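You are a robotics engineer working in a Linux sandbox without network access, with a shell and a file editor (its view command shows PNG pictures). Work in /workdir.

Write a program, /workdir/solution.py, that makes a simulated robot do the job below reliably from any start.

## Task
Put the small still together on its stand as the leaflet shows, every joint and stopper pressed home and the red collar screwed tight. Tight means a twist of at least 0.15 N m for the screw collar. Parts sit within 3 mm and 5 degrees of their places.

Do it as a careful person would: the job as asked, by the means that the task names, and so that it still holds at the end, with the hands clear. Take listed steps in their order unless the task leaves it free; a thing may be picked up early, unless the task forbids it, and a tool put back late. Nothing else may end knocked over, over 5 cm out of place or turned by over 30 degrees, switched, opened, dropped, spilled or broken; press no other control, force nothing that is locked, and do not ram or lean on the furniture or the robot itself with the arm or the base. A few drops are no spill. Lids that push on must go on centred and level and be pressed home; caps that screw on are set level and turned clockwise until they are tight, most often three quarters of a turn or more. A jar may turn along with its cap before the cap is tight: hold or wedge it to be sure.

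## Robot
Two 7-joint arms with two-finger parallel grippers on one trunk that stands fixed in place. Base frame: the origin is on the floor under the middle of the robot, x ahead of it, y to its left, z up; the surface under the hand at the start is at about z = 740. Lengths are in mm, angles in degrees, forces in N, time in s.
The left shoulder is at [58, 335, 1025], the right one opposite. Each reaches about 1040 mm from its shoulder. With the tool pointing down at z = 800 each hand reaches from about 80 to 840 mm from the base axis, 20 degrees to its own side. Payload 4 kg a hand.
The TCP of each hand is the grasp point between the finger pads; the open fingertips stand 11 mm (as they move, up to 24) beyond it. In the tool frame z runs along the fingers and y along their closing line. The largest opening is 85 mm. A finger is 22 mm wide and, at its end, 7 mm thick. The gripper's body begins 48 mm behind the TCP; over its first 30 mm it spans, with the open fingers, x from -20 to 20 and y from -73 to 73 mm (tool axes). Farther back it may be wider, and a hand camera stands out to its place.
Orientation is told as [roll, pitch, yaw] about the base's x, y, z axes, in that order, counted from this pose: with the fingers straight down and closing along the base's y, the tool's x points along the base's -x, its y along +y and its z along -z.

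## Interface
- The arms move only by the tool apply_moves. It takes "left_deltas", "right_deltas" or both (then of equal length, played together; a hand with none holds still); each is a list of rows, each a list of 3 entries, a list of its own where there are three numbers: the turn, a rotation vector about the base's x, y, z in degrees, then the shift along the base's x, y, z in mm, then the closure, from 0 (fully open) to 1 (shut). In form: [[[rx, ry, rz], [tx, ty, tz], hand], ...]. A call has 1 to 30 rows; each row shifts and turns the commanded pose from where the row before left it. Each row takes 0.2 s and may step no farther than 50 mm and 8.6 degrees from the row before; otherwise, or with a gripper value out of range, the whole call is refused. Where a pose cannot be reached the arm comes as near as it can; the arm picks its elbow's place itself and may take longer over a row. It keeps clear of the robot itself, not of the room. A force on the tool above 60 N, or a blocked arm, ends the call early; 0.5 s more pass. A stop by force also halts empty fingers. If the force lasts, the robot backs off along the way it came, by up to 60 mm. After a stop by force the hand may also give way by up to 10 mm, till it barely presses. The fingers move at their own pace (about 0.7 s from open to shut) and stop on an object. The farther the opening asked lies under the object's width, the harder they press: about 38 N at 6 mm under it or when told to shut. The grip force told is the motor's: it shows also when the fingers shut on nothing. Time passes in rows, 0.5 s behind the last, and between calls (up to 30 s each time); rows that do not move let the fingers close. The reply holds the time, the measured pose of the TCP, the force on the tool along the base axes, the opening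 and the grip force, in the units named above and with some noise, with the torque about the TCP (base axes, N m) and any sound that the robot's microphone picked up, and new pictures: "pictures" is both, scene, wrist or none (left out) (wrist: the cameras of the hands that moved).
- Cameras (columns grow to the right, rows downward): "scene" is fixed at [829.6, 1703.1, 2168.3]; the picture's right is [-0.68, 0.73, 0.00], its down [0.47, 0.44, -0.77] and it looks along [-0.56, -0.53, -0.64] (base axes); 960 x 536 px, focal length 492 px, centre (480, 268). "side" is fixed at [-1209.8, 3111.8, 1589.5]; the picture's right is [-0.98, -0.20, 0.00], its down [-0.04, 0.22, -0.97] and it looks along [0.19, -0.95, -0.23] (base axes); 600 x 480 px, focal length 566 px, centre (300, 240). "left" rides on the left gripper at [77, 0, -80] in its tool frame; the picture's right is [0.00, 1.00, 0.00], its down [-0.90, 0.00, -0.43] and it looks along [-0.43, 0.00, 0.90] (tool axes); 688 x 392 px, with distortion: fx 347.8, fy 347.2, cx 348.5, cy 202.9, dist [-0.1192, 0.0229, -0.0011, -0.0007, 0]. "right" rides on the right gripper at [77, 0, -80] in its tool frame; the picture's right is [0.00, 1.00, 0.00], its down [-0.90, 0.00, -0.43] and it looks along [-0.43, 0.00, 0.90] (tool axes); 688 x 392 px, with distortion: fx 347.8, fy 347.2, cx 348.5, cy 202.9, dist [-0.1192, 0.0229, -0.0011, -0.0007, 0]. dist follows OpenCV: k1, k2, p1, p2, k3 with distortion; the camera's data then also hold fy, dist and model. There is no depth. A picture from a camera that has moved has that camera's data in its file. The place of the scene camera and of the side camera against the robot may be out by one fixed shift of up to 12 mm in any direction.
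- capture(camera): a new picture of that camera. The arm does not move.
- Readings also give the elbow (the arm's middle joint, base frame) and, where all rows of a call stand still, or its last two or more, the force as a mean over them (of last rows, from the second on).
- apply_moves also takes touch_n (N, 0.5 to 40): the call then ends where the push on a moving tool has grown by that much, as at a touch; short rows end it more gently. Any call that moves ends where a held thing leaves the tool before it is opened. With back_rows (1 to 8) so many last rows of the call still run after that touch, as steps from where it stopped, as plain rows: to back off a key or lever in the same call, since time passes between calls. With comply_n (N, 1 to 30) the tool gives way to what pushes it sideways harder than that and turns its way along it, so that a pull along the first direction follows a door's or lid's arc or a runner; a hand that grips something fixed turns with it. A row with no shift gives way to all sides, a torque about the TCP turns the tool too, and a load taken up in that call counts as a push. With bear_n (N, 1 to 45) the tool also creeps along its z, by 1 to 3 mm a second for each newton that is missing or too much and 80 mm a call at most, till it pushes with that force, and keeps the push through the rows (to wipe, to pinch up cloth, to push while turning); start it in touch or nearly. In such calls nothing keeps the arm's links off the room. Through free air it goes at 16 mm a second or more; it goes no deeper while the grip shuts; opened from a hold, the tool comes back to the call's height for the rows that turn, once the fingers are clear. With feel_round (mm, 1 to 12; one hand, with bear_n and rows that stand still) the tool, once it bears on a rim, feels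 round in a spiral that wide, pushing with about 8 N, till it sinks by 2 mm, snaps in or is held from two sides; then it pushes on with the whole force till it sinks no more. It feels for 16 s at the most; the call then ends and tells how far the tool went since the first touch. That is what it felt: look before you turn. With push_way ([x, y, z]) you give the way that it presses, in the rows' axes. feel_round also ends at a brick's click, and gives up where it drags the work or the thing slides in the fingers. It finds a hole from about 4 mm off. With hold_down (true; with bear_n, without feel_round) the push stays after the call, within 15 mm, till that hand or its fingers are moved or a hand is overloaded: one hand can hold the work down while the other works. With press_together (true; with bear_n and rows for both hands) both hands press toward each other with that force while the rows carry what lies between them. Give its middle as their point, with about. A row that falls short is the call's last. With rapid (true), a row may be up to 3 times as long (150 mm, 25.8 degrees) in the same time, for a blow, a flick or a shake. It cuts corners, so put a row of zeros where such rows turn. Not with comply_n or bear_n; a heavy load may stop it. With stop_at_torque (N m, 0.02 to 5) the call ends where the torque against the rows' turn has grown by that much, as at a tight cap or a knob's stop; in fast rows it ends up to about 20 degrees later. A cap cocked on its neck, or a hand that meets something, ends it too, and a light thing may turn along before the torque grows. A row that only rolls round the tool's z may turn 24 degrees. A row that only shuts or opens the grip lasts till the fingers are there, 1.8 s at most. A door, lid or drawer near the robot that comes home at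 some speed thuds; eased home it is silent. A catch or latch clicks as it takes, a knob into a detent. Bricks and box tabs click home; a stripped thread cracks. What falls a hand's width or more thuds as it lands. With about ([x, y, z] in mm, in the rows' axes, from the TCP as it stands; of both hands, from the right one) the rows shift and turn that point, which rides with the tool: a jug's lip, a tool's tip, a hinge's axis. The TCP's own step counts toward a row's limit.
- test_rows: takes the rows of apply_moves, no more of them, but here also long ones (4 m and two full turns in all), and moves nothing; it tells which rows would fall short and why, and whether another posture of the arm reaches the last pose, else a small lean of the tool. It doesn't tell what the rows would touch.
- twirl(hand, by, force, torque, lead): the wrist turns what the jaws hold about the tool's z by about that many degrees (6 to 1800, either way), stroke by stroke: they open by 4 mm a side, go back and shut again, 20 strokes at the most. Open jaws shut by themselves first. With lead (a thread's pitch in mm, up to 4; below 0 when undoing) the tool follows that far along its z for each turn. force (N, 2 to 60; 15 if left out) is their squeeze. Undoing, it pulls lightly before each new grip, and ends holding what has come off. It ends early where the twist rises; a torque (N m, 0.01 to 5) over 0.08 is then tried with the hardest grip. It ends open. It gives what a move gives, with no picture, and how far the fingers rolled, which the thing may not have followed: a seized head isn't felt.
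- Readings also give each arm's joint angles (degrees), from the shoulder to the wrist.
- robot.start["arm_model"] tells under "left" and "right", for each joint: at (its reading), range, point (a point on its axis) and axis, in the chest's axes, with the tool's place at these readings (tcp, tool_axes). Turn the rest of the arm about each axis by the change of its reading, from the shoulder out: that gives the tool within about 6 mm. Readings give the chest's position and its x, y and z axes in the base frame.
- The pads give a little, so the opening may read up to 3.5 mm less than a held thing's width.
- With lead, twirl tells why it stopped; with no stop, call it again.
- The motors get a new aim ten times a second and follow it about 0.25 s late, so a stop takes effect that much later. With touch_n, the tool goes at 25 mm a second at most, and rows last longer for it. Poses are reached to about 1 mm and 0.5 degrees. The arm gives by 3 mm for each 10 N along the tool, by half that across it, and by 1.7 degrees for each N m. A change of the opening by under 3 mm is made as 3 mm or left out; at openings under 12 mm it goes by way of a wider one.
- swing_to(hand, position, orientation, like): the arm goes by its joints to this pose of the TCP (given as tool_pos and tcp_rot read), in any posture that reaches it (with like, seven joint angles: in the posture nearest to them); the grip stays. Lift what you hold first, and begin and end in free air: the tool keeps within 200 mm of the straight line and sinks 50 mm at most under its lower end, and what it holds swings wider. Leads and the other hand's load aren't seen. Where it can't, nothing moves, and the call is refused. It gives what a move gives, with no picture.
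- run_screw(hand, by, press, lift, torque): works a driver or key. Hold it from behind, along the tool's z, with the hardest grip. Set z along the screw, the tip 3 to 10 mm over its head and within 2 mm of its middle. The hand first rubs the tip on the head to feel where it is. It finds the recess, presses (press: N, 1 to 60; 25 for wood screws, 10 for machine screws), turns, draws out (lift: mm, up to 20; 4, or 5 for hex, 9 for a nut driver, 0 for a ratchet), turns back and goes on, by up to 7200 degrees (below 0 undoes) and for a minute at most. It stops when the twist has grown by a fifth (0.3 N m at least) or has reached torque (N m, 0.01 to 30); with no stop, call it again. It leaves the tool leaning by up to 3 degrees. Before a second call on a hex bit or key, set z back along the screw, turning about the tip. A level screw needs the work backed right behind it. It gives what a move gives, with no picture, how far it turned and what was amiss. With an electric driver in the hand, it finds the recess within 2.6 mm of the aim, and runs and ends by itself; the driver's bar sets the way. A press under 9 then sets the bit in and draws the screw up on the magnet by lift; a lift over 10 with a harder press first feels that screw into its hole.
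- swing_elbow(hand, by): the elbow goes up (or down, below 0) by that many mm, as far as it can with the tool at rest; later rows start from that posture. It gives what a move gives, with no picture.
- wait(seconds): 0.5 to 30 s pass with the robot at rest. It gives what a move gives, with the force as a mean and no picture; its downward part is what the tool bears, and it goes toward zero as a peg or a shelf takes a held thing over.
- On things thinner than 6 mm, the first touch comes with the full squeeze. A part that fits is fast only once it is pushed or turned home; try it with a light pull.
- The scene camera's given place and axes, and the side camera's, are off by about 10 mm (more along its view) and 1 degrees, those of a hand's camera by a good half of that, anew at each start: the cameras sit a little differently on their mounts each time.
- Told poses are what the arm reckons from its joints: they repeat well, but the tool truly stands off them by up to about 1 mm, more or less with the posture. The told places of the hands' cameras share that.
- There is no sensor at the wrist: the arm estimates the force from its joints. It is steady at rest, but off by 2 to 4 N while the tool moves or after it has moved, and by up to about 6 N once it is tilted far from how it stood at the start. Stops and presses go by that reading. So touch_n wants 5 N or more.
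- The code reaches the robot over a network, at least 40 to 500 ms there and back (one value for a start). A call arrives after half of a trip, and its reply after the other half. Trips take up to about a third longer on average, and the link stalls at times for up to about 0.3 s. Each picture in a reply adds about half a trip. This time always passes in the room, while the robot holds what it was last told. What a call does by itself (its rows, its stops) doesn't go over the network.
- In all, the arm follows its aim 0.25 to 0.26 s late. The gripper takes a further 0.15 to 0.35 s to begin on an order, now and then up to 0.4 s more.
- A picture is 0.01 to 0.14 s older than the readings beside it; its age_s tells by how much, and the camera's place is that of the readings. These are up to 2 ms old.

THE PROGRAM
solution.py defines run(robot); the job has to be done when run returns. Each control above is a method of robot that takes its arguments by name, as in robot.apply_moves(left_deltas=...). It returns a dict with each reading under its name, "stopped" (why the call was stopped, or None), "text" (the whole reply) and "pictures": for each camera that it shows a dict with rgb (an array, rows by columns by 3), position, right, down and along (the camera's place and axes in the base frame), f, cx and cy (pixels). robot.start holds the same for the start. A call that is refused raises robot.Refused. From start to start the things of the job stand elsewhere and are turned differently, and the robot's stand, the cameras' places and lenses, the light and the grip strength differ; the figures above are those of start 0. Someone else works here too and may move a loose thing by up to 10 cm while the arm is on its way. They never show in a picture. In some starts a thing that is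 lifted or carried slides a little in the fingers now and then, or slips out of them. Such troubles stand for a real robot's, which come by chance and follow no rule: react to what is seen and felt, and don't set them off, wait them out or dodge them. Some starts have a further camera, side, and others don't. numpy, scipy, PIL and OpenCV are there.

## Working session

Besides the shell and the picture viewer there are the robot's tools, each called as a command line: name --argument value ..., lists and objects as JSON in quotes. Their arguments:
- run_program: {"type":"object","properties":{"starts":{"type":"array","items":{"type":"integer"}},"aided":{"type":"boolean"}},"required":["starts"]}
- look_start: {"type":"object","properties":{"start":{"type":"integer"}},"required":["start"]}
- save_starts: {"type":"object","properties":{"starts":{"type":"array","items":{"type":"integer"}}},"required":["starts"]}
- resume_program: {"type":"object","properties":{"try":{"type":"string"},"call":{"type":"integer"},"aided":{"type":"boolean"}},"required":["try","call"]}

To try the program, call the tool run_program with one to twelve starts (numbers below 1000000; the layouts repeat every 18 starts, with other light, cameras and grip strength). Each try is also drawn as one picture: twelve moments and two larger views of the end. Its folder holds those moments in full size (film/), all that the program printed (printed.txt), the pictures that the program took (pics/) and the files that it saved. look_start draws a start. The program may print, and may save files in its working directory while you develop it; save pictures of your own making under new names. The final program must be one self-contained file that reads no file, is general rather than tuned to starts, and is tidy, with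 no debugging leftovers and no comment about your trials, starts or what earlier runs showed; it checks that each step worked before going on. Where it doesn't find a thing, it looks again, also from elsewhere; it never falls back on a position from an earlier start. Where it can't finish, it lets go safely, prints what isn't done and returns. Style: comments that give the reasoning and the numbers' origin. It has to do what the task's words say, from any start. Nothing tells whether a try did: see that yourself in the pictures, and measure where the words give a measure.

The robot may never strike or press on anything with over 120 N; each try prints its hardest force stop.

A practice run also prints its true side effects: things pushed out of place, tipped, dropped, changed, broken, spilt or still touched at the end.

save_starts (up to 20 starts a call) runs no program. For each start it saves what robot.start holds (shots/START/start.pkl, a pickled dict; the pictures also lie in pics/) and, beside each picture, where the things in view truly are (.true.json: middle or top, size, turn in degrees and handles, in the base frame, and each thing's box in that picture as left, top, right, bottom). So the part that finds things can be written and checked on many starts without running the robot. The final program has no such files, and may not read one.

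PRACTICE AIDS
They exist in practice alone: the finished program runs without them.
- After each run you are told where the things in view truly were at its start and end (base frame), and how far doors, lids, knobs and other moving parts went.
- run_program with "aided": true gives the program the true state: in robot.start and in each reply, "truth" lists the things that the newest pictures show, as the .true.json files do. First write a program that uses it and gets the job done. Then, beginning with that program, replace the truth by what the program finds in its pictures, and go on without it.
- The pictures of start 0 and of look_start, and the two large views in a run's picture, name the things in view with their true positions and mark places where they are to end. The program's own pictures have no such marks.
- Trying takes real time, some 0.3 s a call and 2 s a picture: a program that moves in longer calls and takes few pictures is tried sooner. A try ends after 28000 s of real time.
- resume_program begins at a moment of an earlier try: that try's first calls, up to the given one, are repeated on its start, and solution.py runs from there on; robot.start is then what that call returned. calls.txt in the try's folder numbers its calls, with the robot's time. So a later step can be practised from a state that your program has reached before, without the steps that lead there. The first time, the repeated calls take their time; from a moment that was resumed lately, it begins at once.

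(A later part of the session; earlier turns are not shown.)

```bash
cd /workdir; for s in 200 201 202 203 204 205; do echo == $s; grep -v '^[0-9]*   ' runs/024_start$s/say.txt | grep 'DROP\|take_stock\|inspect\|!!\|GIVE\|aside' | cut -c1-230; done
```

```text
== 200
59 take_stock [] gauze [625 314 784] t0 err[0.3 0.1 -4 ] t0 missing [] @109
74 DROP drying tube [747 -315 892] @164
111 take_stock [] drying tube [793 -286 751] t89 err[-0.7 1.8 -0.1] t90 missing [] @237
131 inspect ['drying tube'] drying tube [793 -286 751] t89 err[-0.6 1.6 -0.1] t90 missing [] @284
131 !! the drying tube isn't where it was @284
146 DROP drying tube [727 -208 832] @310
184 take_stock [] drying tube [759 -218 760] t64 err[-0.7 1.7 -0.3] t65 missing [] @384
195 DROP sleeve [696 220 904] @419
231 take_stock [] sleeve [737 112 762] t90 err[-0.9 0.6 0.7] t90 missing [] @489
243 DROP sleeve [623 80 934] @518
279 take_stock [] sleeve [681 10 762] t90 err[0.1 1.3 0.7] t90; plug [625 -41 749] t90 err[-0.3 1.6 -0.3] t90 missing [] @588
292 DROP adaptor [604 -42 831] @623
330 take_stock [] adaptor [668 -2 760] t41 err[-0.7 2.2 0.7] t43; sleeve [683 36 762] t89 err[-0.5 1.9 -0.3] t90; plug [608 -81 749] t90 err[-1.1 1.1 -0.3] t89 missing [] @697
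342 DROP adaptor [460 -102 888] @750
378 take_stock [] adaptor [359 -165 751] t89 err[-0.8 0.2 0.4] t90 missing [] @820
391 DROP bush [491 26 846] @858
428 take_stock [] bush [376 109 746] t90 err[-0.4 1.3 0.3] t90 missing [] @930
440 DROP bush [490 86 950] @960
478 take_stock [] bush [377 108 747] t0 err[-0.1 -1 0 ] t180 missing [] @1035
490 DROP flask [573 99 849] @1062
528 take_stock [] flask [569 98 803] t1 err[0.8 1 0.4] t0 missing [] @1141
541 DROP flask [544 77 854] @1174
577 take_stock [] flask [515 121 781] t90 err[0.2 1.4 0.4] t91 missing [] @1245
589 DROP bridge [383 221 851] @1285
627 take_stock [] bridge [423 195 752] t89 err[-0.3 0.5 0.2] t90 missing [] @1363
641 DROP bridge [473 87 881] @1396
678 take_stock [] flask [543 122 782] t92 err[-0.4 0.8 0.7] t92; bridge [387 81 752] t89 err[-0.1 0.9 0.2] t90 missing [] @1470
691 DROP collar [659 -200 859] @1508
730 take_stock [] collar [631 -225 778] t89 err[0.1 1.6 -1.1] t88 missing [] @1589
741 DROP collar [621 -172 874] @1619
779 take_stock [] collar [458 -122 753] t89 err[0.2 1.9 -0.1] t90 missing [] @1695
779 aside flask left 0.27 [439.5 444.5 759.9] @1695
818 DROP heating block [473 131 832] @1781
866 inspect ['heating block'] heating block gone missing ['flask', 'heating block'] @1892
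866 take_stock [] flask [475 495 760] t89 err[0.1 1.3 -0.1] t90; bridge [380 69 752] t89 err[-0.2 0.5 0.2] t90 missing ['heating block'] @1892
== 201
60 take_stock [] gauze [655 256 784] t0 err[0.1 -0.7 -4 ] t0 missing [] @110
71 DROP sleeve [563 3 955] @159
121 inspect ['sleeve'] sleeve [736 -7 776] t51 err[0.1 -1.3 -0.7] t52 missing ['stopper'] @272
133 inspect ['stopper'] stopper [726 12 750] t71 err[0.4 -0.1 -0.6] t89 missing [] @305
133 take_stock [] sleeve [736 -7 776] t51 err[0.1 -1.3 -0.7] t52; stopper [726 12 750] t71 err[0.4 -0.1 -0.6] t89 missing [] @305
144 DROP sleeve [638 -17 919] @326
181 take_stock [] sleeve [533 213 762] t89 err[0.1 -0.2 0.7] t90 missing [] @403
192 DROP column [595 98 851] @432
228 take_stock [] column [579 64 755] t92 err[0.8 -1.4 -0.2] t92; stopper [726 12 751] t86 err[-0.3 -0.3 0.4] t90 missing [] @503
239 DROP column [581 46 823] @532
275 take_stock [] column [589 60 755] t91 err[0.3 -1.3 -0.2] t92 missing [] @603
288 DROP stopper [554 -155 908] @638
326 take_stock [] stopper [372 -418 757] t176 err[-0.2 -0.2 1.5] t180 missing [] @717
340 DROP stopper [386 -399 835] @756
378 take_stock [] stopper [386 -476 750] t71 err[-0.2 -1.1 0.4] t74 missing [] @832
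390 DROP cork mat [507 -90 903] @863
427 take_stock [] cork mat [513 -93 764] t178 err[-0.2 -0.5 -0.6] t0 missing [] @938
427 aside cork mat right 6.68 [361.9 -23.3 769.7] @938
440 DROP cork mat [539 -107 840] @983
477 take_stock [] cork mat [555 -102 765] t176 err[0.1 -0.8 -0.7] t1 missing [] @1057
491 DROP bridge [648 -88 924] @1100
540 inspect ['bridge'] bridge [595 13 773] t84 err[-0.3 -0.7 0.7] t85 missing ['cork mat'] @1233
540 take_stock [] cork mat [542 -105 765] t177 err[0 -1.3 -0.5] t2; bridge [595 13 773] t84 err[-0.3 -0.7 0.7] t85 missing [] @1233
552 DROP bridge [561 -64 872] @1288
603 inspect ['bridge'] bridge [442 -148 812] t91 err[-56.1 -11.8 41.5] t91 missing ['cork mat'] @1431
603 take_stock [] cork mat [533 -110 766] t179 err[0.8 -1.2 0.2] t0; bridge [442 -148 812] t91 err[-56.1 -11.8 41.5] t91 missing [] @1431
621 DROP gauze [588 177 881] @1494
661 take_stock [] gauze [621 98 747] t90 err[-0.2 -0.4 -0.3] t90 missing [] @1580
661 aside column left 1.51 [462.3 485.3 757.5] @1580
703 DROP gauze [573 -6 919] @1673
743 take_stock []  missing ['gauze'] @1758
743 aside bridge right 2.22 [369.1 -373.6 740.4] @1758
766 inspect ['bridge'] bridge [383 -142 752] t94 err[-115.5 -6 -18.9] t91 missing ['gauze'] @1812
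766 !! the fingers didn't get hold of the bridge @1812
766 aside bridge right 1.36 [419.9 -60 752.2] @1812
784 inspect ['bridge'] bridge [442 -148 813] t90 err[-59.4 -11.5 41.9] t91 missing ['gauze'] @1874
784 !! the fingers didn't get hold of the bridge @1874
784 aside bridge right 2.30 [400 -381.9 740.4] @1874
806 inspect ['bridge'] bridge [379 -143 752] t90 err[-121.8 -6.6 -18.8] t91 missing ['gauze'] @1945
806 !! the fingers didn't get hold of the bridge @1945
806 GIVE UP condenser 0 [378.0, -163.0, 753.0] @1945
854 inspect ['bridge'] bridge [496 -141 781] t93 err[-5.1 -4.7 9.9] t91 missing [] @2110
854 take_stock [] gauze [735 43 747] t89 err[0.3 -0.7 -0.3] t90; bridge [496 -141 781] t93 err[-5.1 -4.7 9.9] t91 missing [] @2110
== 202
58 take_stock []  missing [] @130
69 DROP adaptor [559 56 882] @183
105 take_stock [] adaptor [708 169 751] t89 err[1.1 -1.6 0.4] t90 missing [] @268
116 DROP adaptor [669 120 818] @303
152 take_stock [] adaptor [651 113 751] t89 err[-0.4 -1.5 0.4] t90 missing [] @389
165 DROP cork mat [703 -83 868] @427
204 take_stock [] cork mat [705 -64 758] t147 err[0.8 -0.8 0.3] t32 missing [] @523
204 aside cork mat right 1.88 [360 -136.1 769.7] @523
217 DROP cork mat [655 -45 805] @564
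256 take_stock [] cork mat [654 -38 744] t0 err[1.1 -1.2 0 ] t0 missing [] @664
268 DROP flask [487 417 828] @696
304 take_stock [] flask [500 423 781] t0 err[1 0.5 0 ] t0 missing [] @782
316 DROP flask [514 99 861] @817
353 take_stock [] flask [593 107 781] t90 err[1 -0.3 0.6] t91 missing [] @905
363 DROP sleeve [590 255 952] @939
400 take_stock [] sleeve [597 352 762] t90 err[1.3 0.1 0.7] t90 missing [] @1027
411 DROP sleeve [572 235 906] @1057
447 take_stock [] sleeve [548 413 762] t90 err[1 -0.3 0.7] t90 missing [] @1142
460 DROP condenser [682 -128 864] @1180
508 inspect ['bush'] bush [463 466 763] t117 err[-160.3 675.7 -9.5] t0 missing ['condenser'] @1306
508 take_stock [] condenser [647 -170 785] t81 err[0.4 -1.4 0.8] t82; bush [463 466 763] t117 err[-160.3 675.7 -9.5] t0 missing [] @1306
520 DROP condenser [553 -32 894] @1360
573 inspect ['cork mat'] cork mat [666 -41 744] t0 err[-0.1 -1.1 0 ] t0 missing [] @1513
573 take_stock [] cork mat [666 -41 744] t0 err[-0.1 -1.1 0 ] t0; condenser [661 -48 765] t90 err[0.1 -2.3 -3.3] t90; bush [624 -211 773] t0 err[-0.1 -1 0 ] t0 missing [] @1513
583 DROP bush [564 60 1012] @1542
632 inspect ['bush'] bush [350 168 762] t82 err[-214 105.6 -6.4] t0 missing [] @1672
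644 inspect ['cork mat'] cork mat gone missing ['cork mat'] @1708
644 take_stock [] cork mat gone; bush [350 168 762] t82 err[-214 105.6 -6.4] t0 missing ['cork mat'] @1708
644 aside bridge left 0.41 [320.1 280 752.2] @1708
664 inspect ['bridge'] bridge [396 232 752] t90 err[0.5 -0.8 0.2] t90 missing ['cork mat'] @1761
664 !! the bridge isn't where it was @1761
679 inspect ['bush'] bush gone missing ['bush', 'cork mat'] @1795
679 !! the bush isn't where it was @1795
722 inspect ['bush'] bush [456 469 753] t85 err[-108 407.3 -15.4] t0 missing [] @1911
732 inspect ['cork mat'] cork mat [666 -41 744] t0 err[0.1 -1.1 0 ] t0 missing [] @1941
732 take_stock [] cork mat [666 -41 744] t0 err[0.1 -1.1 0 ] t0; bush [456 469 753] t85 err[-108 407.3 -15.4] t0 missing [] @1941
732 aside column left 0.98 [525.3 302.3 757.5] @1941
752 inspect ['column'] column [526 465 755] t91 err[0.4 -1.4 -0.2] t92 missing [] @1993
752 !! the column isn't where it was @1993
752 GIVE UP bush 1 [564.0, 62.0, 768.0] @1993
797 inspect ['bush'] bush gone missing ['bush'] @2114
809 inspect ['cork mat'] cork mat [666 -41 745] t178 err[0 -0.9 0.8] t0 missing ['bush'] @2148
809 take_stock [] cork mat [666 -41 745] t178 err[0 -0.9 0.8] t0; bush gone missing ['bush'] @2148
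== 203
59 take_stock []  missing [] @122
71 DROP stopper [534 -133 882] @174
110 take_stock [] stopper [432 -180 750] t72 err[0.9 0.6 0.4] t74 missing [] @262
122 DROP stopper [459 -141 850] @295
161 take_stock [] stopper [417 -178 752] t83 err[0.8 0.8 1.1] t90 missing [] @384
175 DROP thermometer [620 -33 988] @422
214 take_stock [] thermometer [711 -12 747] t89 err[3 -0.1 -0.1] t90 missing [] @510
227 DROP thermometer [712 -4 823] @544
266 take_stock [] thermometer [721 -6 747] t90 err[2.2 -0.3 -0.1] t90 missing [] @630
279 DROP cooling block [525 -27 833] @667
327 inspect ['cooling block'] cooling block [397 93 759] t178 err[0.7 0.5 -0.4] t180 missing [] @787
327 take_stock [] cooling block [397 93 759] t178 err[0.7 0.5 -0.4] t180 missing [] @787
327 aside cooling block left 1.23 [400 398.4 774.6] @787
340 DROP cooling block [560 11 829] @834
374 take_stock [] cooling block [549 26 788] t89 err[1.4 0.3 0.6] t90 missing [] @906
385 DROP gauze [624 220 954] @936
421 take_stock [] gauze [634 170 768] t89 err[1.7 1.2 0 ] t90 missing [] @1014
439 DROP gauze [573 152 932] @1060
475 take_stock []  missing ['gauze'] @1137
486 DROP heating block [530 107 833] @1165
531 inspect ['gauze'] gauze gone missing ['gauze'] @1272
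531 take_stock [] heating block [516 62 760] t0 err[1.6 0.5 0 ] t0; cooling block [455 20 759] t0 err[1.4 0.3 0 ] t0 missing ['gauze'] @1272
542 DROP heating block [536 73 840] @1296
588 inspect ['gauze'] gauze [636 241 747] t89 err[0.3 -0.1 -0.3] t90 missing [] @1408
599 inspect ['heating block'] heating block [426 91 760] t0 err[0.2 0.3 0 ] t180 missing [] @1441
599 take_stock [] heating block [426 91 760] t0 err[0.2 0.3 0 ] t180; gauze [636 241 747] t89 err[0.3 -0.1 -0.3] t90 missing [] @1441
611 DROP receiver [582 -286 825] @1467
650 take_stock [] receiver [530 -269 756] t89 err[1.3 1.2 0.9] t91 missing [] @1556
663 DROP receiver [560 -130 815] @1590
701 take_stock [] cork mat [471 -187 744] t0 err[1.3 0.4 0 ] t0; receiver [505 -156 756] t89 err[1.6 1.8 0.9] t91 missing [] @1676
715 DROP condenser [726 470 859] @1716
751 take_stock [] condenser [788 435 753] t89 err[1.1 0.5 0.2] t90 missing [] @1796
764 DROP condenser [683 217 865] @1836
814 inspect ['gauze'] gauze [651 237 747] t89 err[0.7 0.7 -0.3] t90 missing ['bridge'] @1960
814 take_stock [] column [778 145 755] t91 err[1.8 0.6 -0.2] t92; gauze [651 237 747] t89 err[0.7 0.7 -0.3] t90; condenser [756 216 753] t89 err[1.3 0.6 0.2] t90; bridge [626 168 769] t88 err[1.1 0.8 -0.4] t87 missing [] @1960
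== 204
60 take_stock []  missing [] @103
78 DROP plug [611 -32 914] @164
115 take_stock [] plug [745 -180 775] t88 err[-0.1 0.8 -0.3] t90 missing [] @237
128 DROP plug [725 -156 851] @268
167 take_stock [] plug [736 -157 774] t88 err[0.1 0.4 -0.6] t90 missing [] @348
178 DROP heating block [513 87 831] @374
215 take_stock [] heating block [421 108 760] t0 err[0.3 0.1 0 ] t0 missing [] @445
226 DROP heating block [559 116 826] @469
273 inspect ['heating block'] heating block gone missing ['heating block'] @568
273 take_stock []  missing ['heating block'] @568
294 inspect ['bridge'] bridge [424 195 752] t90 err[-0.6 -0.2 0.2] t90 missing ['heating block'] @618
294 !! the bridge isn't where it was @618
303 DROP bridge [507 44 873] @642
348 inspect ['bridge'] bridge [515 64 773] t88 err[0.9 -2.1 11.4] t90 missing ['heating block'] @761
356 inspect ['heating block'] heating block gone missing ['heating block'] @804
356 take_stock [] bridge [515 64 773] t88 err[0.9 -2.1 11.4] t90 missing ['heating block'] @804
380 inspect ['bridge'] bridge [501 72 752] t89 err[-0.7 -0.2 0.2] t90 missing ['heating block'] @863
380 !! the fingers didn't get hold of the bridge @863
399 inspect ['bridge'] bridge [502 72 752] t89 err[-0.3 -0.2 0.2] t90 missing ['heating block'] @909
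399 !! the hand met something on its way to the bridge @909
412 DROP bridge [625 64 863] @945
460 inspect ['heating block'] heating block gone missing ['heating block'] @1050
460 take_stock [] bridge [710 46 752] t90 err[0.2 0.4 0.2] t90 missing ['heating block'] @1050
473 DROP column [615 149 853] @1079
519 inspect ['heating block'] heating block gone missing ['heating block'] @1183
519 take_stock [] column [649 160 775] t92 err[1 -0.4 2.1] t90 missing ['heating block'] @1183
529 DROP column [631 150 837] @1204
575 inspect ['heating block'] heating block gone missing ['heating block'] @1305
575 take_stock [] column [661 125 755] t91 err[-0.3 -0.4 -0.2] t92 missing ['heating block'] @1305
596 inspect ['sleeve'] sleeve [805 398 772] t0 err[-0.6 -0.1 0.5] t0 missing ['heating block'] @1348
596 !! the fingers didn't get hold of the sleeve @1348
612 inspect ['sleeve'] sleeve [904 403 772] t0 err[-0.7 -0.3 0.5] t0 missing ['heating block'] @1375
612 !! the sleeve isn't where it was @1375
624 DROP sleeve [603 127 872] @1398
670 inspect ['heating block'] heating block gone missing ['heating block'] @1496
670 take_stock [] sleeve [462 233 762] t90 err[0.9 0 0.7] t90 missing ['heating block'] @1496
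680 DROP sleeve [529 177 908] @1517
726 inspect ['heating block'] heating block gone missing ['heating block'] @1613
726 take_stock [] sleeve [354 371 762] t90 err[-0.2 0.1 0.7] t90 missing ['heating block'] @1613
738 DROP condenser [520 -166 842] @1638
785 inspect ['heating block'] heating block gone missing ['heating block'] @1741
785 take_stock [] cork mat [496 -230 744] t0 err[1.1 0.1 0 ] t0; condenser [548 -75 755] t89 err[0 0.4 0.4] t90; drying tube [440 -151 751] t89 err[-0.1 -0.1 -0.1] t90 missing ['heating block'] @1741
797 DROP condenser [539 -82 833] @1767
844 inspect ['heating block'] heating block gone missing ['heating block'] @1866
844 take_stock [] condenser [509 -107 753] t89 err[0.3 -0.2 0.2] t90 missing ['heating block'] @1866
== 205
67 inspect ['flask'] flask [566 511 781] t0 err[-1.6 -0.5 0 ] t0 missing [] @161
67 take_stock []  missing [] @161
78 DROP cork mat [424 -195 795] @186
113 take_stock [] cork mat [420 -195 744] t0 err[-0.9 1.2 0 ] t0 missing [] @258
126 DROP cork mat [471 -134 792] @291
163 take_stock [] cork mat [471 -135 744] t0 err[-1 0.9 0 ] t0 missing [] @368
178 DROP stopper [609 -103 990] @405
215 take_stock [] stopper [836 -319 751] t83 err[-0.9 1.6 0 ] t90 missing [] @483
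228 DROP stopper [705 -148 918] @513
264 take_stock [] stopper [707 -160 777] t88 err[-1.6 1.3 0.2] t90 missing [] @588
284 DROP drying tube [566 -132 882] @633
322 take_stock [] drying tube [579 -119 751] t90 err[-2.3 0.9 -0.1] t90 missing [] @713
335 DROP drying tube [542 161 873] @745
370 take_stock [] column [583 364 755] t92 err[-1.5 0.8 -0.2] t92; drying tube [605 317 751] t89 err[-1.8 0.9 -0.1] t90 missing [] @819
387 DROP condenser [730 -104 857] @865
423 take_stock [] condenser [806 -25 759] t89 err[-1.1 0.8 -0.8] t90 missing [] @940
436 DROP condenser [664 -12 853] @995
474 take_stock [] condenser [696 -16 753] t89 err[-1 0.8 0.2] t90 missing [] @1074
493 inspect ['receiver'] receiver [577 -158 774] t0 err[-0.3 0.8 0 ] t0 missing [] @1117
493 !! the receiver isn't where it was @1117
505 DROP receiver [587 -21 855] @1143
542 take_stock [] receiver [386 -101 756] t90 err[-0.4 1.3 0.9] t91 missing [] @1224
554 DROP receiver [727 332 894] @1259
589 take_stock [] receiver [904 349 756] t89 err[-1.5 1 0.9] t91 missing [] @1332
589 aside condenser right 2.31 [564 -227.3 756 ] @1332
635 inspect ['bridge'] bridge [731 -3 752] t89 err[-1.1 1.1 0.2] t90 missing [] @1445
635 !! the bridge isn't where it was @1445
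648 DROP bridge [718 -191 840] @1480
686 take_stock [] bridge [690 -214 777] t91 err[-0.8 1 -0.6] t90; stopper [613 -212 750] t72 err[-1.3 1.7 0.4] t74 missing [] @1563
698 DROP bridge [682 -183 844] @1617
746 inspect ['bush'] bush [659 -120 747] t0 err[-21.8 123.7 -26 ] t90 missing ['bridge'] @1730
746 take_stock [] bridge [692 -176 777] t90 err[-0.9 0.6 -0.7] t90; bush [659 -120 747] t0 err[-21.8 123.7 -26 ] t90 missing [] @1730
758 DROP cooling block [515 -164 802] @1787
796 take_stock [] cork mat [449 -123 744] t0 err[-0.7 1.2 0 ] t0; cooling block [496 -157 759] t0 err[-1.3 1 0 ] t0; bush [680 -242 773] t91 err[-0.8 2.1 0.2] t90 missing [] @1870
```

```bash
cd /workdir; for s in 206 207 209 210 212 213; do echo == $s; grep -v '^[0-9]*   ' runs/024_start$s/say.txt | grep 'DROP\|take_stock\|inspect\|!!\|GIVE\|aside' | cut -c1-200; done
```

```text
== 206
70 inspect ['condenser'] condenser [556 -198 794] t0 err[0.6 -0.6 0.5] t0 missing [] @173
80 inspect ['gauze'] gauze [629 374 784] t0 err[-0.6 -0.9 -4 ] t0 missing [] @200
80 take_stock [] gauze [629 374 784] t0 err[-0.6 -0.9 -4 ] t0 missing [] @200
80 aside plug right 2.42 [328.9 -160 748.7] @200
116 DROP cork mat [472 -168 822] @282
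159 take_stock [] cork mat [473 -165 744] t0 err[1.4 -0.4 0 ] t0 missing [] @385
172 DROP cork mat [486 -138 825] @419
211 take_stock [] cork mat [480 -141 768] t111 err[1.9 -0.6 0.5] t67 missing [] @506
225 DROP receiver [643 -362 885] @543
263 take_stock [] receiver [635 -349 800] t1 err[1.4 -1.4 0.3] t0 missing [] @630
277 DROP receiver [478 -97 863] @669
326 inspect ['receiver'] receiver gone missing ['receiver'] @788
326 take_stock []  missing ['receiver'] @788
338 DROP column [727 259 893] @815
389 inspect ['gauze'] gauze [629 374 784] t0 err[-1 -0.7 -4 ] t0 missing [] @939
400 inspect ['receiver'] receiver gone missing ['receiver'] @972
400 take_stock [] column [782 289 755] t91 err[0.9 -0.6 -0.2] t92; gauze [629 374 784] t0 err[-1 -0.7 -4 ] t0 missing ['receiver'] @972
413 DROP column [638 145 913] @1005
461 inspect ['gauze'] gauze [629 375 788] t0 err[-0.5 -0.2 0 ] t0 missing [] @1124
461 take_stock [] column [716 102 755] t92 err[0.7 -0.4 -0.2] t92; receiver [578 -104 776] t88 err[1.5 -1.3 0.5] t91; gauze [629 375 788] t0 err[-0.5 -0.2 0 ] t0 missing [] @1124
474 DROP bridge [477 92 848] @1165
510 take_stock [] bridge [473 116 752] t89 err[0.9 0 0.2] t90 missing [] @1244
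522 DROP bridge [490 -32 878] @1289
569 inspect ['bridge'] bridge gone missing ['bridge'] @1429
569 take_stock []  missing ['bridge'] @1429
569 aside cork mat right 2.32 [401.8 -303.3 769.6] @1429
609 inspect ['cork mat'] cork mat [390 -278 744] t0 err[-0.1 -0.9 0 ] t0 missing ['bridge'] @1551
622 DROP heating block [468 -94 809] @1582
672 inspect ['bridge'] bridge gone missing ['bridge'] @1730
672 take_stock [] heating block [457 -117 760] t0 err[1.5 -0.5 0 ] t0 missing ['bridge'] @1730
688 inspect ['heating block'] heating block [401 -179 760] t0 err[-0.4 -0.7 0 ] t0 missing ['bridge'] @1793
688 !! the heating block isn't where it was @1793
705 DROP heating block [488 -104 857] @1840
752 inspect ['bridge'] bridge gone missing ['bridge'] @1978
752 take_stock [] heating block [443 -187 760] t0 err[1.7 -0.8 0 ] t0 missing ['bridge'] @1978
== 207
58 take_stock []  missing [] @108
70 DROP column [483 217 831] @158
118 inspect ['column'] column gone missing ['column'] @270
118 take_stock []  missing ['column'] @270
118 !! the column wasn't found @270
161 inspect ['column'] column gone missing ['column'] @372
161 take_stock []  missing ['column'] @372
161 !! the column wasn't found @372
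205 inspect ['column'] column gone missing ['column'] @480
205 take_stock []  missing ['column'] @480
205 !! the column wasn't found @480
205 GIVE UP column 1 [-8869.0, 2445.0, -59949.0] @480
222 inspect ['drying tube'] drying tube [506 -214 751] t89 err[-0.1 0.5 -0.1] t90 missing ['column'] @518
222 !! the drying tube isn't where it was @518
235 DROP drying tube [567 -173 866] @545
284 inspect ['column'] column gone missing ['column'] @667
284 take_stock [] drying tube [545 -223 751] t90 err[-0.7 -1.1 -0.1] t90 missing ['column'] @667
295 DROP drying tube [695 -331 854] @693
341 inspect ['column'] column gone missing ['column', 'drying tube'] @803
353 inspect ['drying tube'] drying tube gone missing ['column', 'drying tube'] @837
353 take_stock []  missing ['column', 'drying tube'] @837
366 DROP cork mat [546 -258 796] @869
412 inspect ['column'] column gone missing ['column', 'drying tube'] @979
422 inspect ['drying tube'] drying tube [679 -200 751] t90 err[-20.2 138.3 -26.1] t90 missing ['column'] @1012
422 take_stock [] cork mat [532 -255 744] t0 err[-0.3 0.2 0 ] t0; drying tube [679 -200 751] t90 err[-20.2 138.3 -26.1] t90 missing ['column'] @1012
436 DROP cork mat [530 -225 799] @1047
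482 inspect ['column'] column gone missing ['column', 'drying tube'] @1157
492 inspect ['drying tube'] drying tube gone missing ['column', 'drying tube'] @1187
492 take_stock [] cork mat [510 -237 744] t0 err[-0.5 0.3 0 ] t0; drying tube gone missing ['column', 'drying tube'] @1187
503 DROP collar [631 -197 935] @1213
550 inspect ['column'] column gone missing ['column', 'drying tube'] @1326
563 inspect ['drying tube'] drying tube gone missing ['column', 'drying tube'] @1364
563 take_stock [] collar [562 -237 750] t0 err[-0.6 -0.2 -0.5] t0 missing ['column', 'drying tube'] @1364
576 DROP collar [678 354 899] @1396
625 inspect ['column'] column gone missing ['column', 'drying tube'] @1515
636 inspect ['drying tube'] drying tube gone missing ['column', 'drying tube'] @1549
636 take_stock [] collar [617 443 750] t0 err[-1.1 -0.1 -0.5] t0 missing ['column', 'drying tube'] @1549
647 DROP receiver [529 -177 824] @1574
694 inspect ['column'] column gone missing ['column', 'drying tube'] @1688
702 inspect ['drying tube'] drying tube [727 -207 751] t90 err[28.3 131.5 -26.1] t90 missing ['column'] @1715
702 take_stock [] cork mat [521 -296 744] t0 err[-0.6 -0.2 0 ] t0; receiver [460 -186 756] t90 err[-1 0.1 -0.1] t90; drying tube [727 -207 751] t90 err[28.3 131.5 -26.1] t90 missing ['column'] @1715
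719 DROP receiver [511 -150 813] @1757
769 inspect ['column'] column [751 -152 778] t90 err[9620.3 -2597.1 60727.5] t19 missing ['drying tube'] @1878
784 inspect ['drying tube'] drying tube gone missing ['drying tube'] @1923
784 take_stock [] column [751 -152 778] t90 err[9620.3 -2597.1 60727.5] t19; receiver [476 -176 756] t89 err[-0.7 -0.4 0.9] t91; drying tube gone missing ['drying tube'] @1923
== 209
60 take_stock [] gauze [717 286 784] t0 err[-0.7 -0.3 -4 ] t0 missing [] @106
73 DROP collar [573 -150 887] @157
112 take_stock [] collar [522 -233 750] t0 err[0 0.1 -0.5] t0 missing [] @237
125 DROP collar [544 -159 868] @268
162 take_stock [] collar [480 -248 756] t100 err[-0.8 0 -0.3] t115 missing [] @337
174 DROP receiver [592 -193 823] @365
210 take_stock [] receiver [569 -252 756] t89 err[-0.2 -0.4 0.9] t91 missing [] @432
223 DROP receiver [585 -194 806] @461
259 take_stock [] receiver [533 -231 756] t90 err[-1 -1.3 -0.1] t90 missing [] @530
271 DROP condenser [673 -170 823] @558
310 take_stock [] condenser [670 -176 753] t90 err[0.3 0 0.2] t90 missing [] @636
323 DROP condenser [523 -32 917] @668
369 inspect ['condenser'] condenser [591 5 779] t90 err[-0.4 -0.1 -0.2] t90 missing [] @785
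369 take_stock [] condenser [591 5 779] t90 err[-0.4 -0.1 -0.2] t90 missing [] @785
388 DROP bush [553 23 891] @845
423 take_stock [] bush [533 14 746] t90 err[0.6 -0.3 0.3] t90 missing [] @917
436 DROP bush [546 13 848] @947
474 take_stock [] bush [536 171 746] t90 err[0.1 -0.3 0.3] t90 missing [] @1022
485 DROP drying tube [729 -152 827] @1051
522 take_stock [] drying tube [715 -178 751] t89 err[0.6 0.8 -0.1] t90 missing [] @1120
534 DROP drying tube [644 -121 884] @1150
573 take_stock [] drying tube [773 -104 751] t89 err[-1.2 0.5 -0.1] t90 missing [] @1227
586 DROP cooling block [578 -150 823] @1259
626 take_stock [] cooling block [555 -220 759] t0 err[-0.1 -0.1 0 ] t0; receiver [512 -243 756] t90 err[0.4 -0.6 0.9] t91 missing [] @1339
637 DROP cooling block [576 -133 829] @1368
673 take_stock [] cooling block [567 -146 780] t1 err[-0.7 0.4 -0.5] t1 missing [] @1438
673 aside condenser right 1.45 [503.8 -453.2 756 ] @1438
716 DROP flask [551 54 852] @1532
753 take_stock [] flask [496 97 760] t89 err[0.1 0.9 0.9] t91 missing [] @1604
767 DROP flask [531 79 847] @1640
817 inspect ['flask'] flask [628 150 760] t90 err[-1.4 0.5 0.9] t91 missing [] @1756
817 take_stock [] flask [628 150 760] t90 err[-1.4 0.5 0.9] t91 missing [] @1756
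828 DROP plug [621 -239 892] @1776
866 take_stock [] plug [630 -180 752] t173 err[-0.2 0.7 0.8] t180 missing [] @1854
== 210
59 take_stock [] gauze [718 315 784] t0 err[0.2 0.8 -4 ] t0 missing [] @107
70 DROP adaptor [401 -338 823] @159
106 take_stock [] adaptor [390 -349 751] t89 err[-0.8 2 0.4] t90 missing [] @228
118 DROP adaptor [421 -309 833] @266
155 take_stock [] adaptor [492 -409 751] t89 err[0.4 0.1 0.4] t90 missing [] @338
168 DROP gauze [704 278 858] @373
214 inspect ['gauze'] gauze [526 323 747] t89 err[1.8 -1.2 -0.3] t90 missing [] @469
214 take_stock [] gauze [526 323 747] t89 err[1.8 -1.2 -0.3] t90 missing [] @469
224 DROP gauze [518 289 806] @490
268 inspect ['gauze'] gauze [447 244 747] t90 err[0.8 0 -0.3] t90 missing [] @581
268 take_stock [] gauze [447 244 747] t90 err[0.8 0 -0.3] t90 missing [] @581
281 DROP plug [578 -261 853] @609
321 take_stock [] drying tube [542 -231 751] t90 err[-0.3 -0.2 -0.1] t90; plug [526 -297 749] t90 err[-0.3 0.6 -0.3] t90 missing [] @693
333 DROP plug [584 -198 905] @721
372 take_stock [] plug [585 -241 749] t90 err[0.5 1 -0.3] t90 missing [] @801
386 DROP receiver [703 -163 827] @834
426 take_stock [] receiver [675 -186 756] t90 err[-0.2 0 0.9] t91 missing [] @916
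443 DROP receiver [665 -179 817] @955
482 take_stock [] receiver [642 -194 756] t90 err[-0.5 0.3 0.9] t91 missing [] @1032
495 DROP heating block [679 33 804] @1063
532 take_stock [] heating block [687 25 760] t0 err[0.1 0.8 0 ] t0 missing [] @1137
543 DROP heating block [668 377 886] @1166
590 inspect ['heating block'] heating block gone missing ['heating block'] @1270
590 take_stock [] bridge [507 440 752] t90 err[0.8 1 0.2] t90 missing ['heating block'] @1270
600 DROP sleeve [581 22 985] @1292
644 inspect ['heating block'] heating block gone missing ['heating block'] @1388
644 take_stock [] sleeve [328 -118 762] t90 err[-0.6 1.7 0.7] t90; stopper [487 -89 756] t178 err[-0.2 0.7 1.1] t180 missing ['heating block'] @1388
657 DROP sleeve [503 -24 942] @1419
702 inspect ['sleeve'] sleeve [509 35 762] t89 err[0.3 1 -0.3] t90 missing ['heating block'] @1519
710 inspect ['heating block'] heating block gone missing ['heating block'] @1537
710 take_stock [] sleeve [509 35 762] t89 err[0.3 1 -0.3] t90 missing ['heating block'] @1537
722 DROP flask [615 101 824] @1557
766 inspect ['heating block'] heating block gone missing ['heating block'] @1651
766 take_stock [] flask [609 163 760] t89 err[-0.3 0.8 -0.1] t90 missing ['heating block'] @1651
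777 DROP flask [598 80 814] @1673
822 inspect ['heating block'] heating block [450 233 782] t9 err[-104.2 -64.8 12.6] t90 missing ['flask'] @1771
822 take_stock [] heating block [450 233 782] t9 err[-104.2 -64.8 12.6] t90; flask [575 65 780] t92 err[-0.1 1.1 -0.8] t93 missing [] @1771
832 DROP condenser [588 -263 862] @1797
880 inspect ['heating block'] heating block gone missing ['heating block'] @1906
880 take_stock [] heating block gone; condenser [600 -331 753] t89 err[0.2 0.7 0.2] t90; drying tube [467 -237 751] t90 err[0.1 -0.3 -0.1] t90; plug [602 -216 749] t90 err[-0.1 0.8 -0.3] t90 missing [
== 212
60 take_stock [] gauze [656 257 784] t0 err[0.6 0 -4 ] t0 missing [] @112
72 DROP sleeve [719 181 847] @161
108 take_stock [] sleeve [782 175 762] t89 err[1.3 0.1 0.7] t90 missing [] @232
118 !! the sleeve slipped out of the fingers @256
152 take_stock [] sleeve [783 175 762] t90 err[1.3 -0.2 0.7] t90 missing [] @324
165 DROP sleeve [707 107 896] @363
205 take_stock [] sleeve [841 150 762] t89 err[0.6 0 0.7] t90 missing [] @444
218 DROP receiver [524 -312 824] @475
253 take_stock [] receiver [507 -244 763] t70 err[0.7 0.2 -0.6] t74 missing [] @545
268 DROP receiver [530 -193 826] @583
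304 take_stock [] receiver [663 -121 756] t90 err[0.7 -0.1 0.9] t91; plug [718 -125 749] t89 err[0.7 0.4 -0.3] t90 missing [] @658
316 DROP drying tube [560 -293 819] @690
351 take_stock [] drying tube [567 -313 751] t89 err[0.5 0.8 -0.1] t90 missing [] @761
362 DROP drying tube [556 -293 821] @792
398 take_stock [] drying tube [290 -212 751] t90 err[1.6 0.8 -0.1] t90 missing [] @863
410 DROP bridge [571 183 866] @902
446 take_stock [] bridge [590 212 763] t96 err[-0.2 1.8 -1.7] t91 missing [] @974
460 DROP bridge [582 -169 856] @1032
497 take_stock [] receiver [674 -114 756] t89 err[0.7 -0.5 -0.1] t90; bridge [585 -194 768] t62 err[1 0 -0] t62 missing [] @1107
513 DROP bush [611 -300 856] @1168
548 take_stock [] bush [615 -300 773] t0 err[0.6 0.2 0 ] t0 missing [] @1240
560 DROP bush [602 47 884] @1276
596 take_stock [] bush [601 94 746] t89 err[0.6 0.5 0.3] t90 missing [] @1347
610 DROP gauze [596 294 879] @1384
648 take_stock []  missing ['gauze'] @1463
648 !! the gauze wasn't found @1463
693 inspect ['gauze'] gauze gone missing ['gauze'] @1570
693 take_stock []  missing ['gauze'] @1570
693 !! the gauze wasn't found @1570
729 take_stock []  missing ['gauze'] @1647
729 !! the gauze wasn't found @1647
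729 GIVE UP gauze 1 [483.0, 429.0, 747.0] @1647
742 DROP thermometer [739 -362 891] @1683
793 inspect ['gauze'] gauze gone missing ['gauze'] @1808
793 take_stock [] thermometer [680 -375 774] t89 err[-0.9 -0.6 0.5] t90 missing ['gauze'] @1808
805 DROP thermometer [617 -321 896] @1833
854 inspect ['gauze'] gauze gone missing ['gauze'] @1953
854 take_stock [] thermometer [625 -335 774] t90 err[0.9 -1.7 0.6] t90 missing ['gauze'] @1953
== 213
59 take_stock [] gauze [705 306 784] t0 err[0.1 -1 -4 ] t0 missing [] @108
71 DROP drying tube [577 -211 838] @158
107 take_stock [] drying tube [562 -316 751] t90 err[0.6 -0.9 -0.1] t90 missing [] @230
118 DROP drying tube [530 -20 850] @258
154 take_stock [] drying tube [465 -12 751] t90 err[0.9 -1 -0.1] t90 missing [] @328
166 DROP gauze [681 247 866] @360
212 inspect ['gauze'] gauze [536 232 747] t90 err[-0.1 -1.4 -0.3] t90 missing [] @459
212 take_stock [] gauze [536 232 747] t90 err[-0.1 -1.4 -0.3] t90 missing [] @459
222 DROP gauze [558 161 873] @480
257 take_stock []  missing ['gauze'] @547
268 DROP condenser [654 -98 869] @576
304 take_stock [] condenser [694 2 753] t89 err[-0.6 -2 0.2] t90 missing ['gauze'] @646
317 DROP condenser [608 -121 838] @679
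355 take_stock [] receiver [723 -155 774] t0 err[-0.1 -1.4 0 ] t0; condenser [692 -136 762] t90 err[-0.1 -0.9 -0.6] t90 missing ['gauze'] @757
367 DROP flask [663 282 879] @809
414 inspect ['gauze'] gauze [540 171 747] t89 err[0 -1.6 -0.3] t90 missing [] @915
414 take_stock [] flask [618 237 760] t90 err[-0.1 -1.5 0.9] t91; gauze [540 171 747] t89 err[0 -1.6 -0.3] t90; bridge [523 288 752] t90 err[0.8 -1.4 0.2] t90 missing [] @915
427 DROP flask [617 215 837] @946
466 take_stock [] flask [652 155 781] t0 err[0.2 -1.5 0 ] t0 missing [] @1026
478 DROP thermometer [642 -224 958] @1056
516 take_stock [] thermometer [540 -325 747] t89 err[-2.3 -0.6 -0.1] t90 missing [] @1134
527 DROP thermometer [533 -276 823] @1162
563 take_stock [] adaptor [445 -278 751] t89 err[-1.6 -1.6 0.4] t90; thermometer [535 -277 747] t90 err[-2.3 -1.8 -0.1] t90 missing [] @1232
575 DROP cork mat [721 -393 897] @1266
621 inspect ['cork mat'] cork mat gone missing ['cork mat'] @1364
621 take_stock []  missing ['cork mat'] @1364
621 !! the cork mat wasn't found @1364
665 inspect ['cork mat'] cork mat gone missing ['cork mat'] @1459
665 take_stock []  missing ['cork mat'] @1459
665 !! the cork mat wasn't found @1459
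712 inspect ['cork mat'] cork mat gone missing ['cork mat'] @1565
712 take_stock []  missing ['cork mat'] @1565
712 !! the cork mat wasn't found @1565
712 GIVE UP cork mat 1 [721.0, -393.0, 770.0] @1565
725 DROP adaptor [713 -359 908] @1600
765 take_stock [] adaptor [800 -394 751] t90 err[0.8 -1.4 0.4] t90 missing ['cork mat'] @1688
778 DROP adaptor [739 -287 841] @1723
816 take_stock [] adaptor [743 -287 774] t88 err[0.7 -2.1 0.3] t90 missing ['cork mat'] @1795
828 DROP cooling block [717 -448 891] @1849
878 inspect ['cooling block'] cooling block [713 -570 759] t0 err[-0.1 -0.8 0 ] t180 missing ['cork mat'] @1962
889 inspect ['cork mat'] cork mat gone missing ['cork mat'] @1989
889 take_stock [] cooling block [713 -570 759] t0 err[-0.1 -0.8 0 ] t180 missing ['cork mat'] @1989
```

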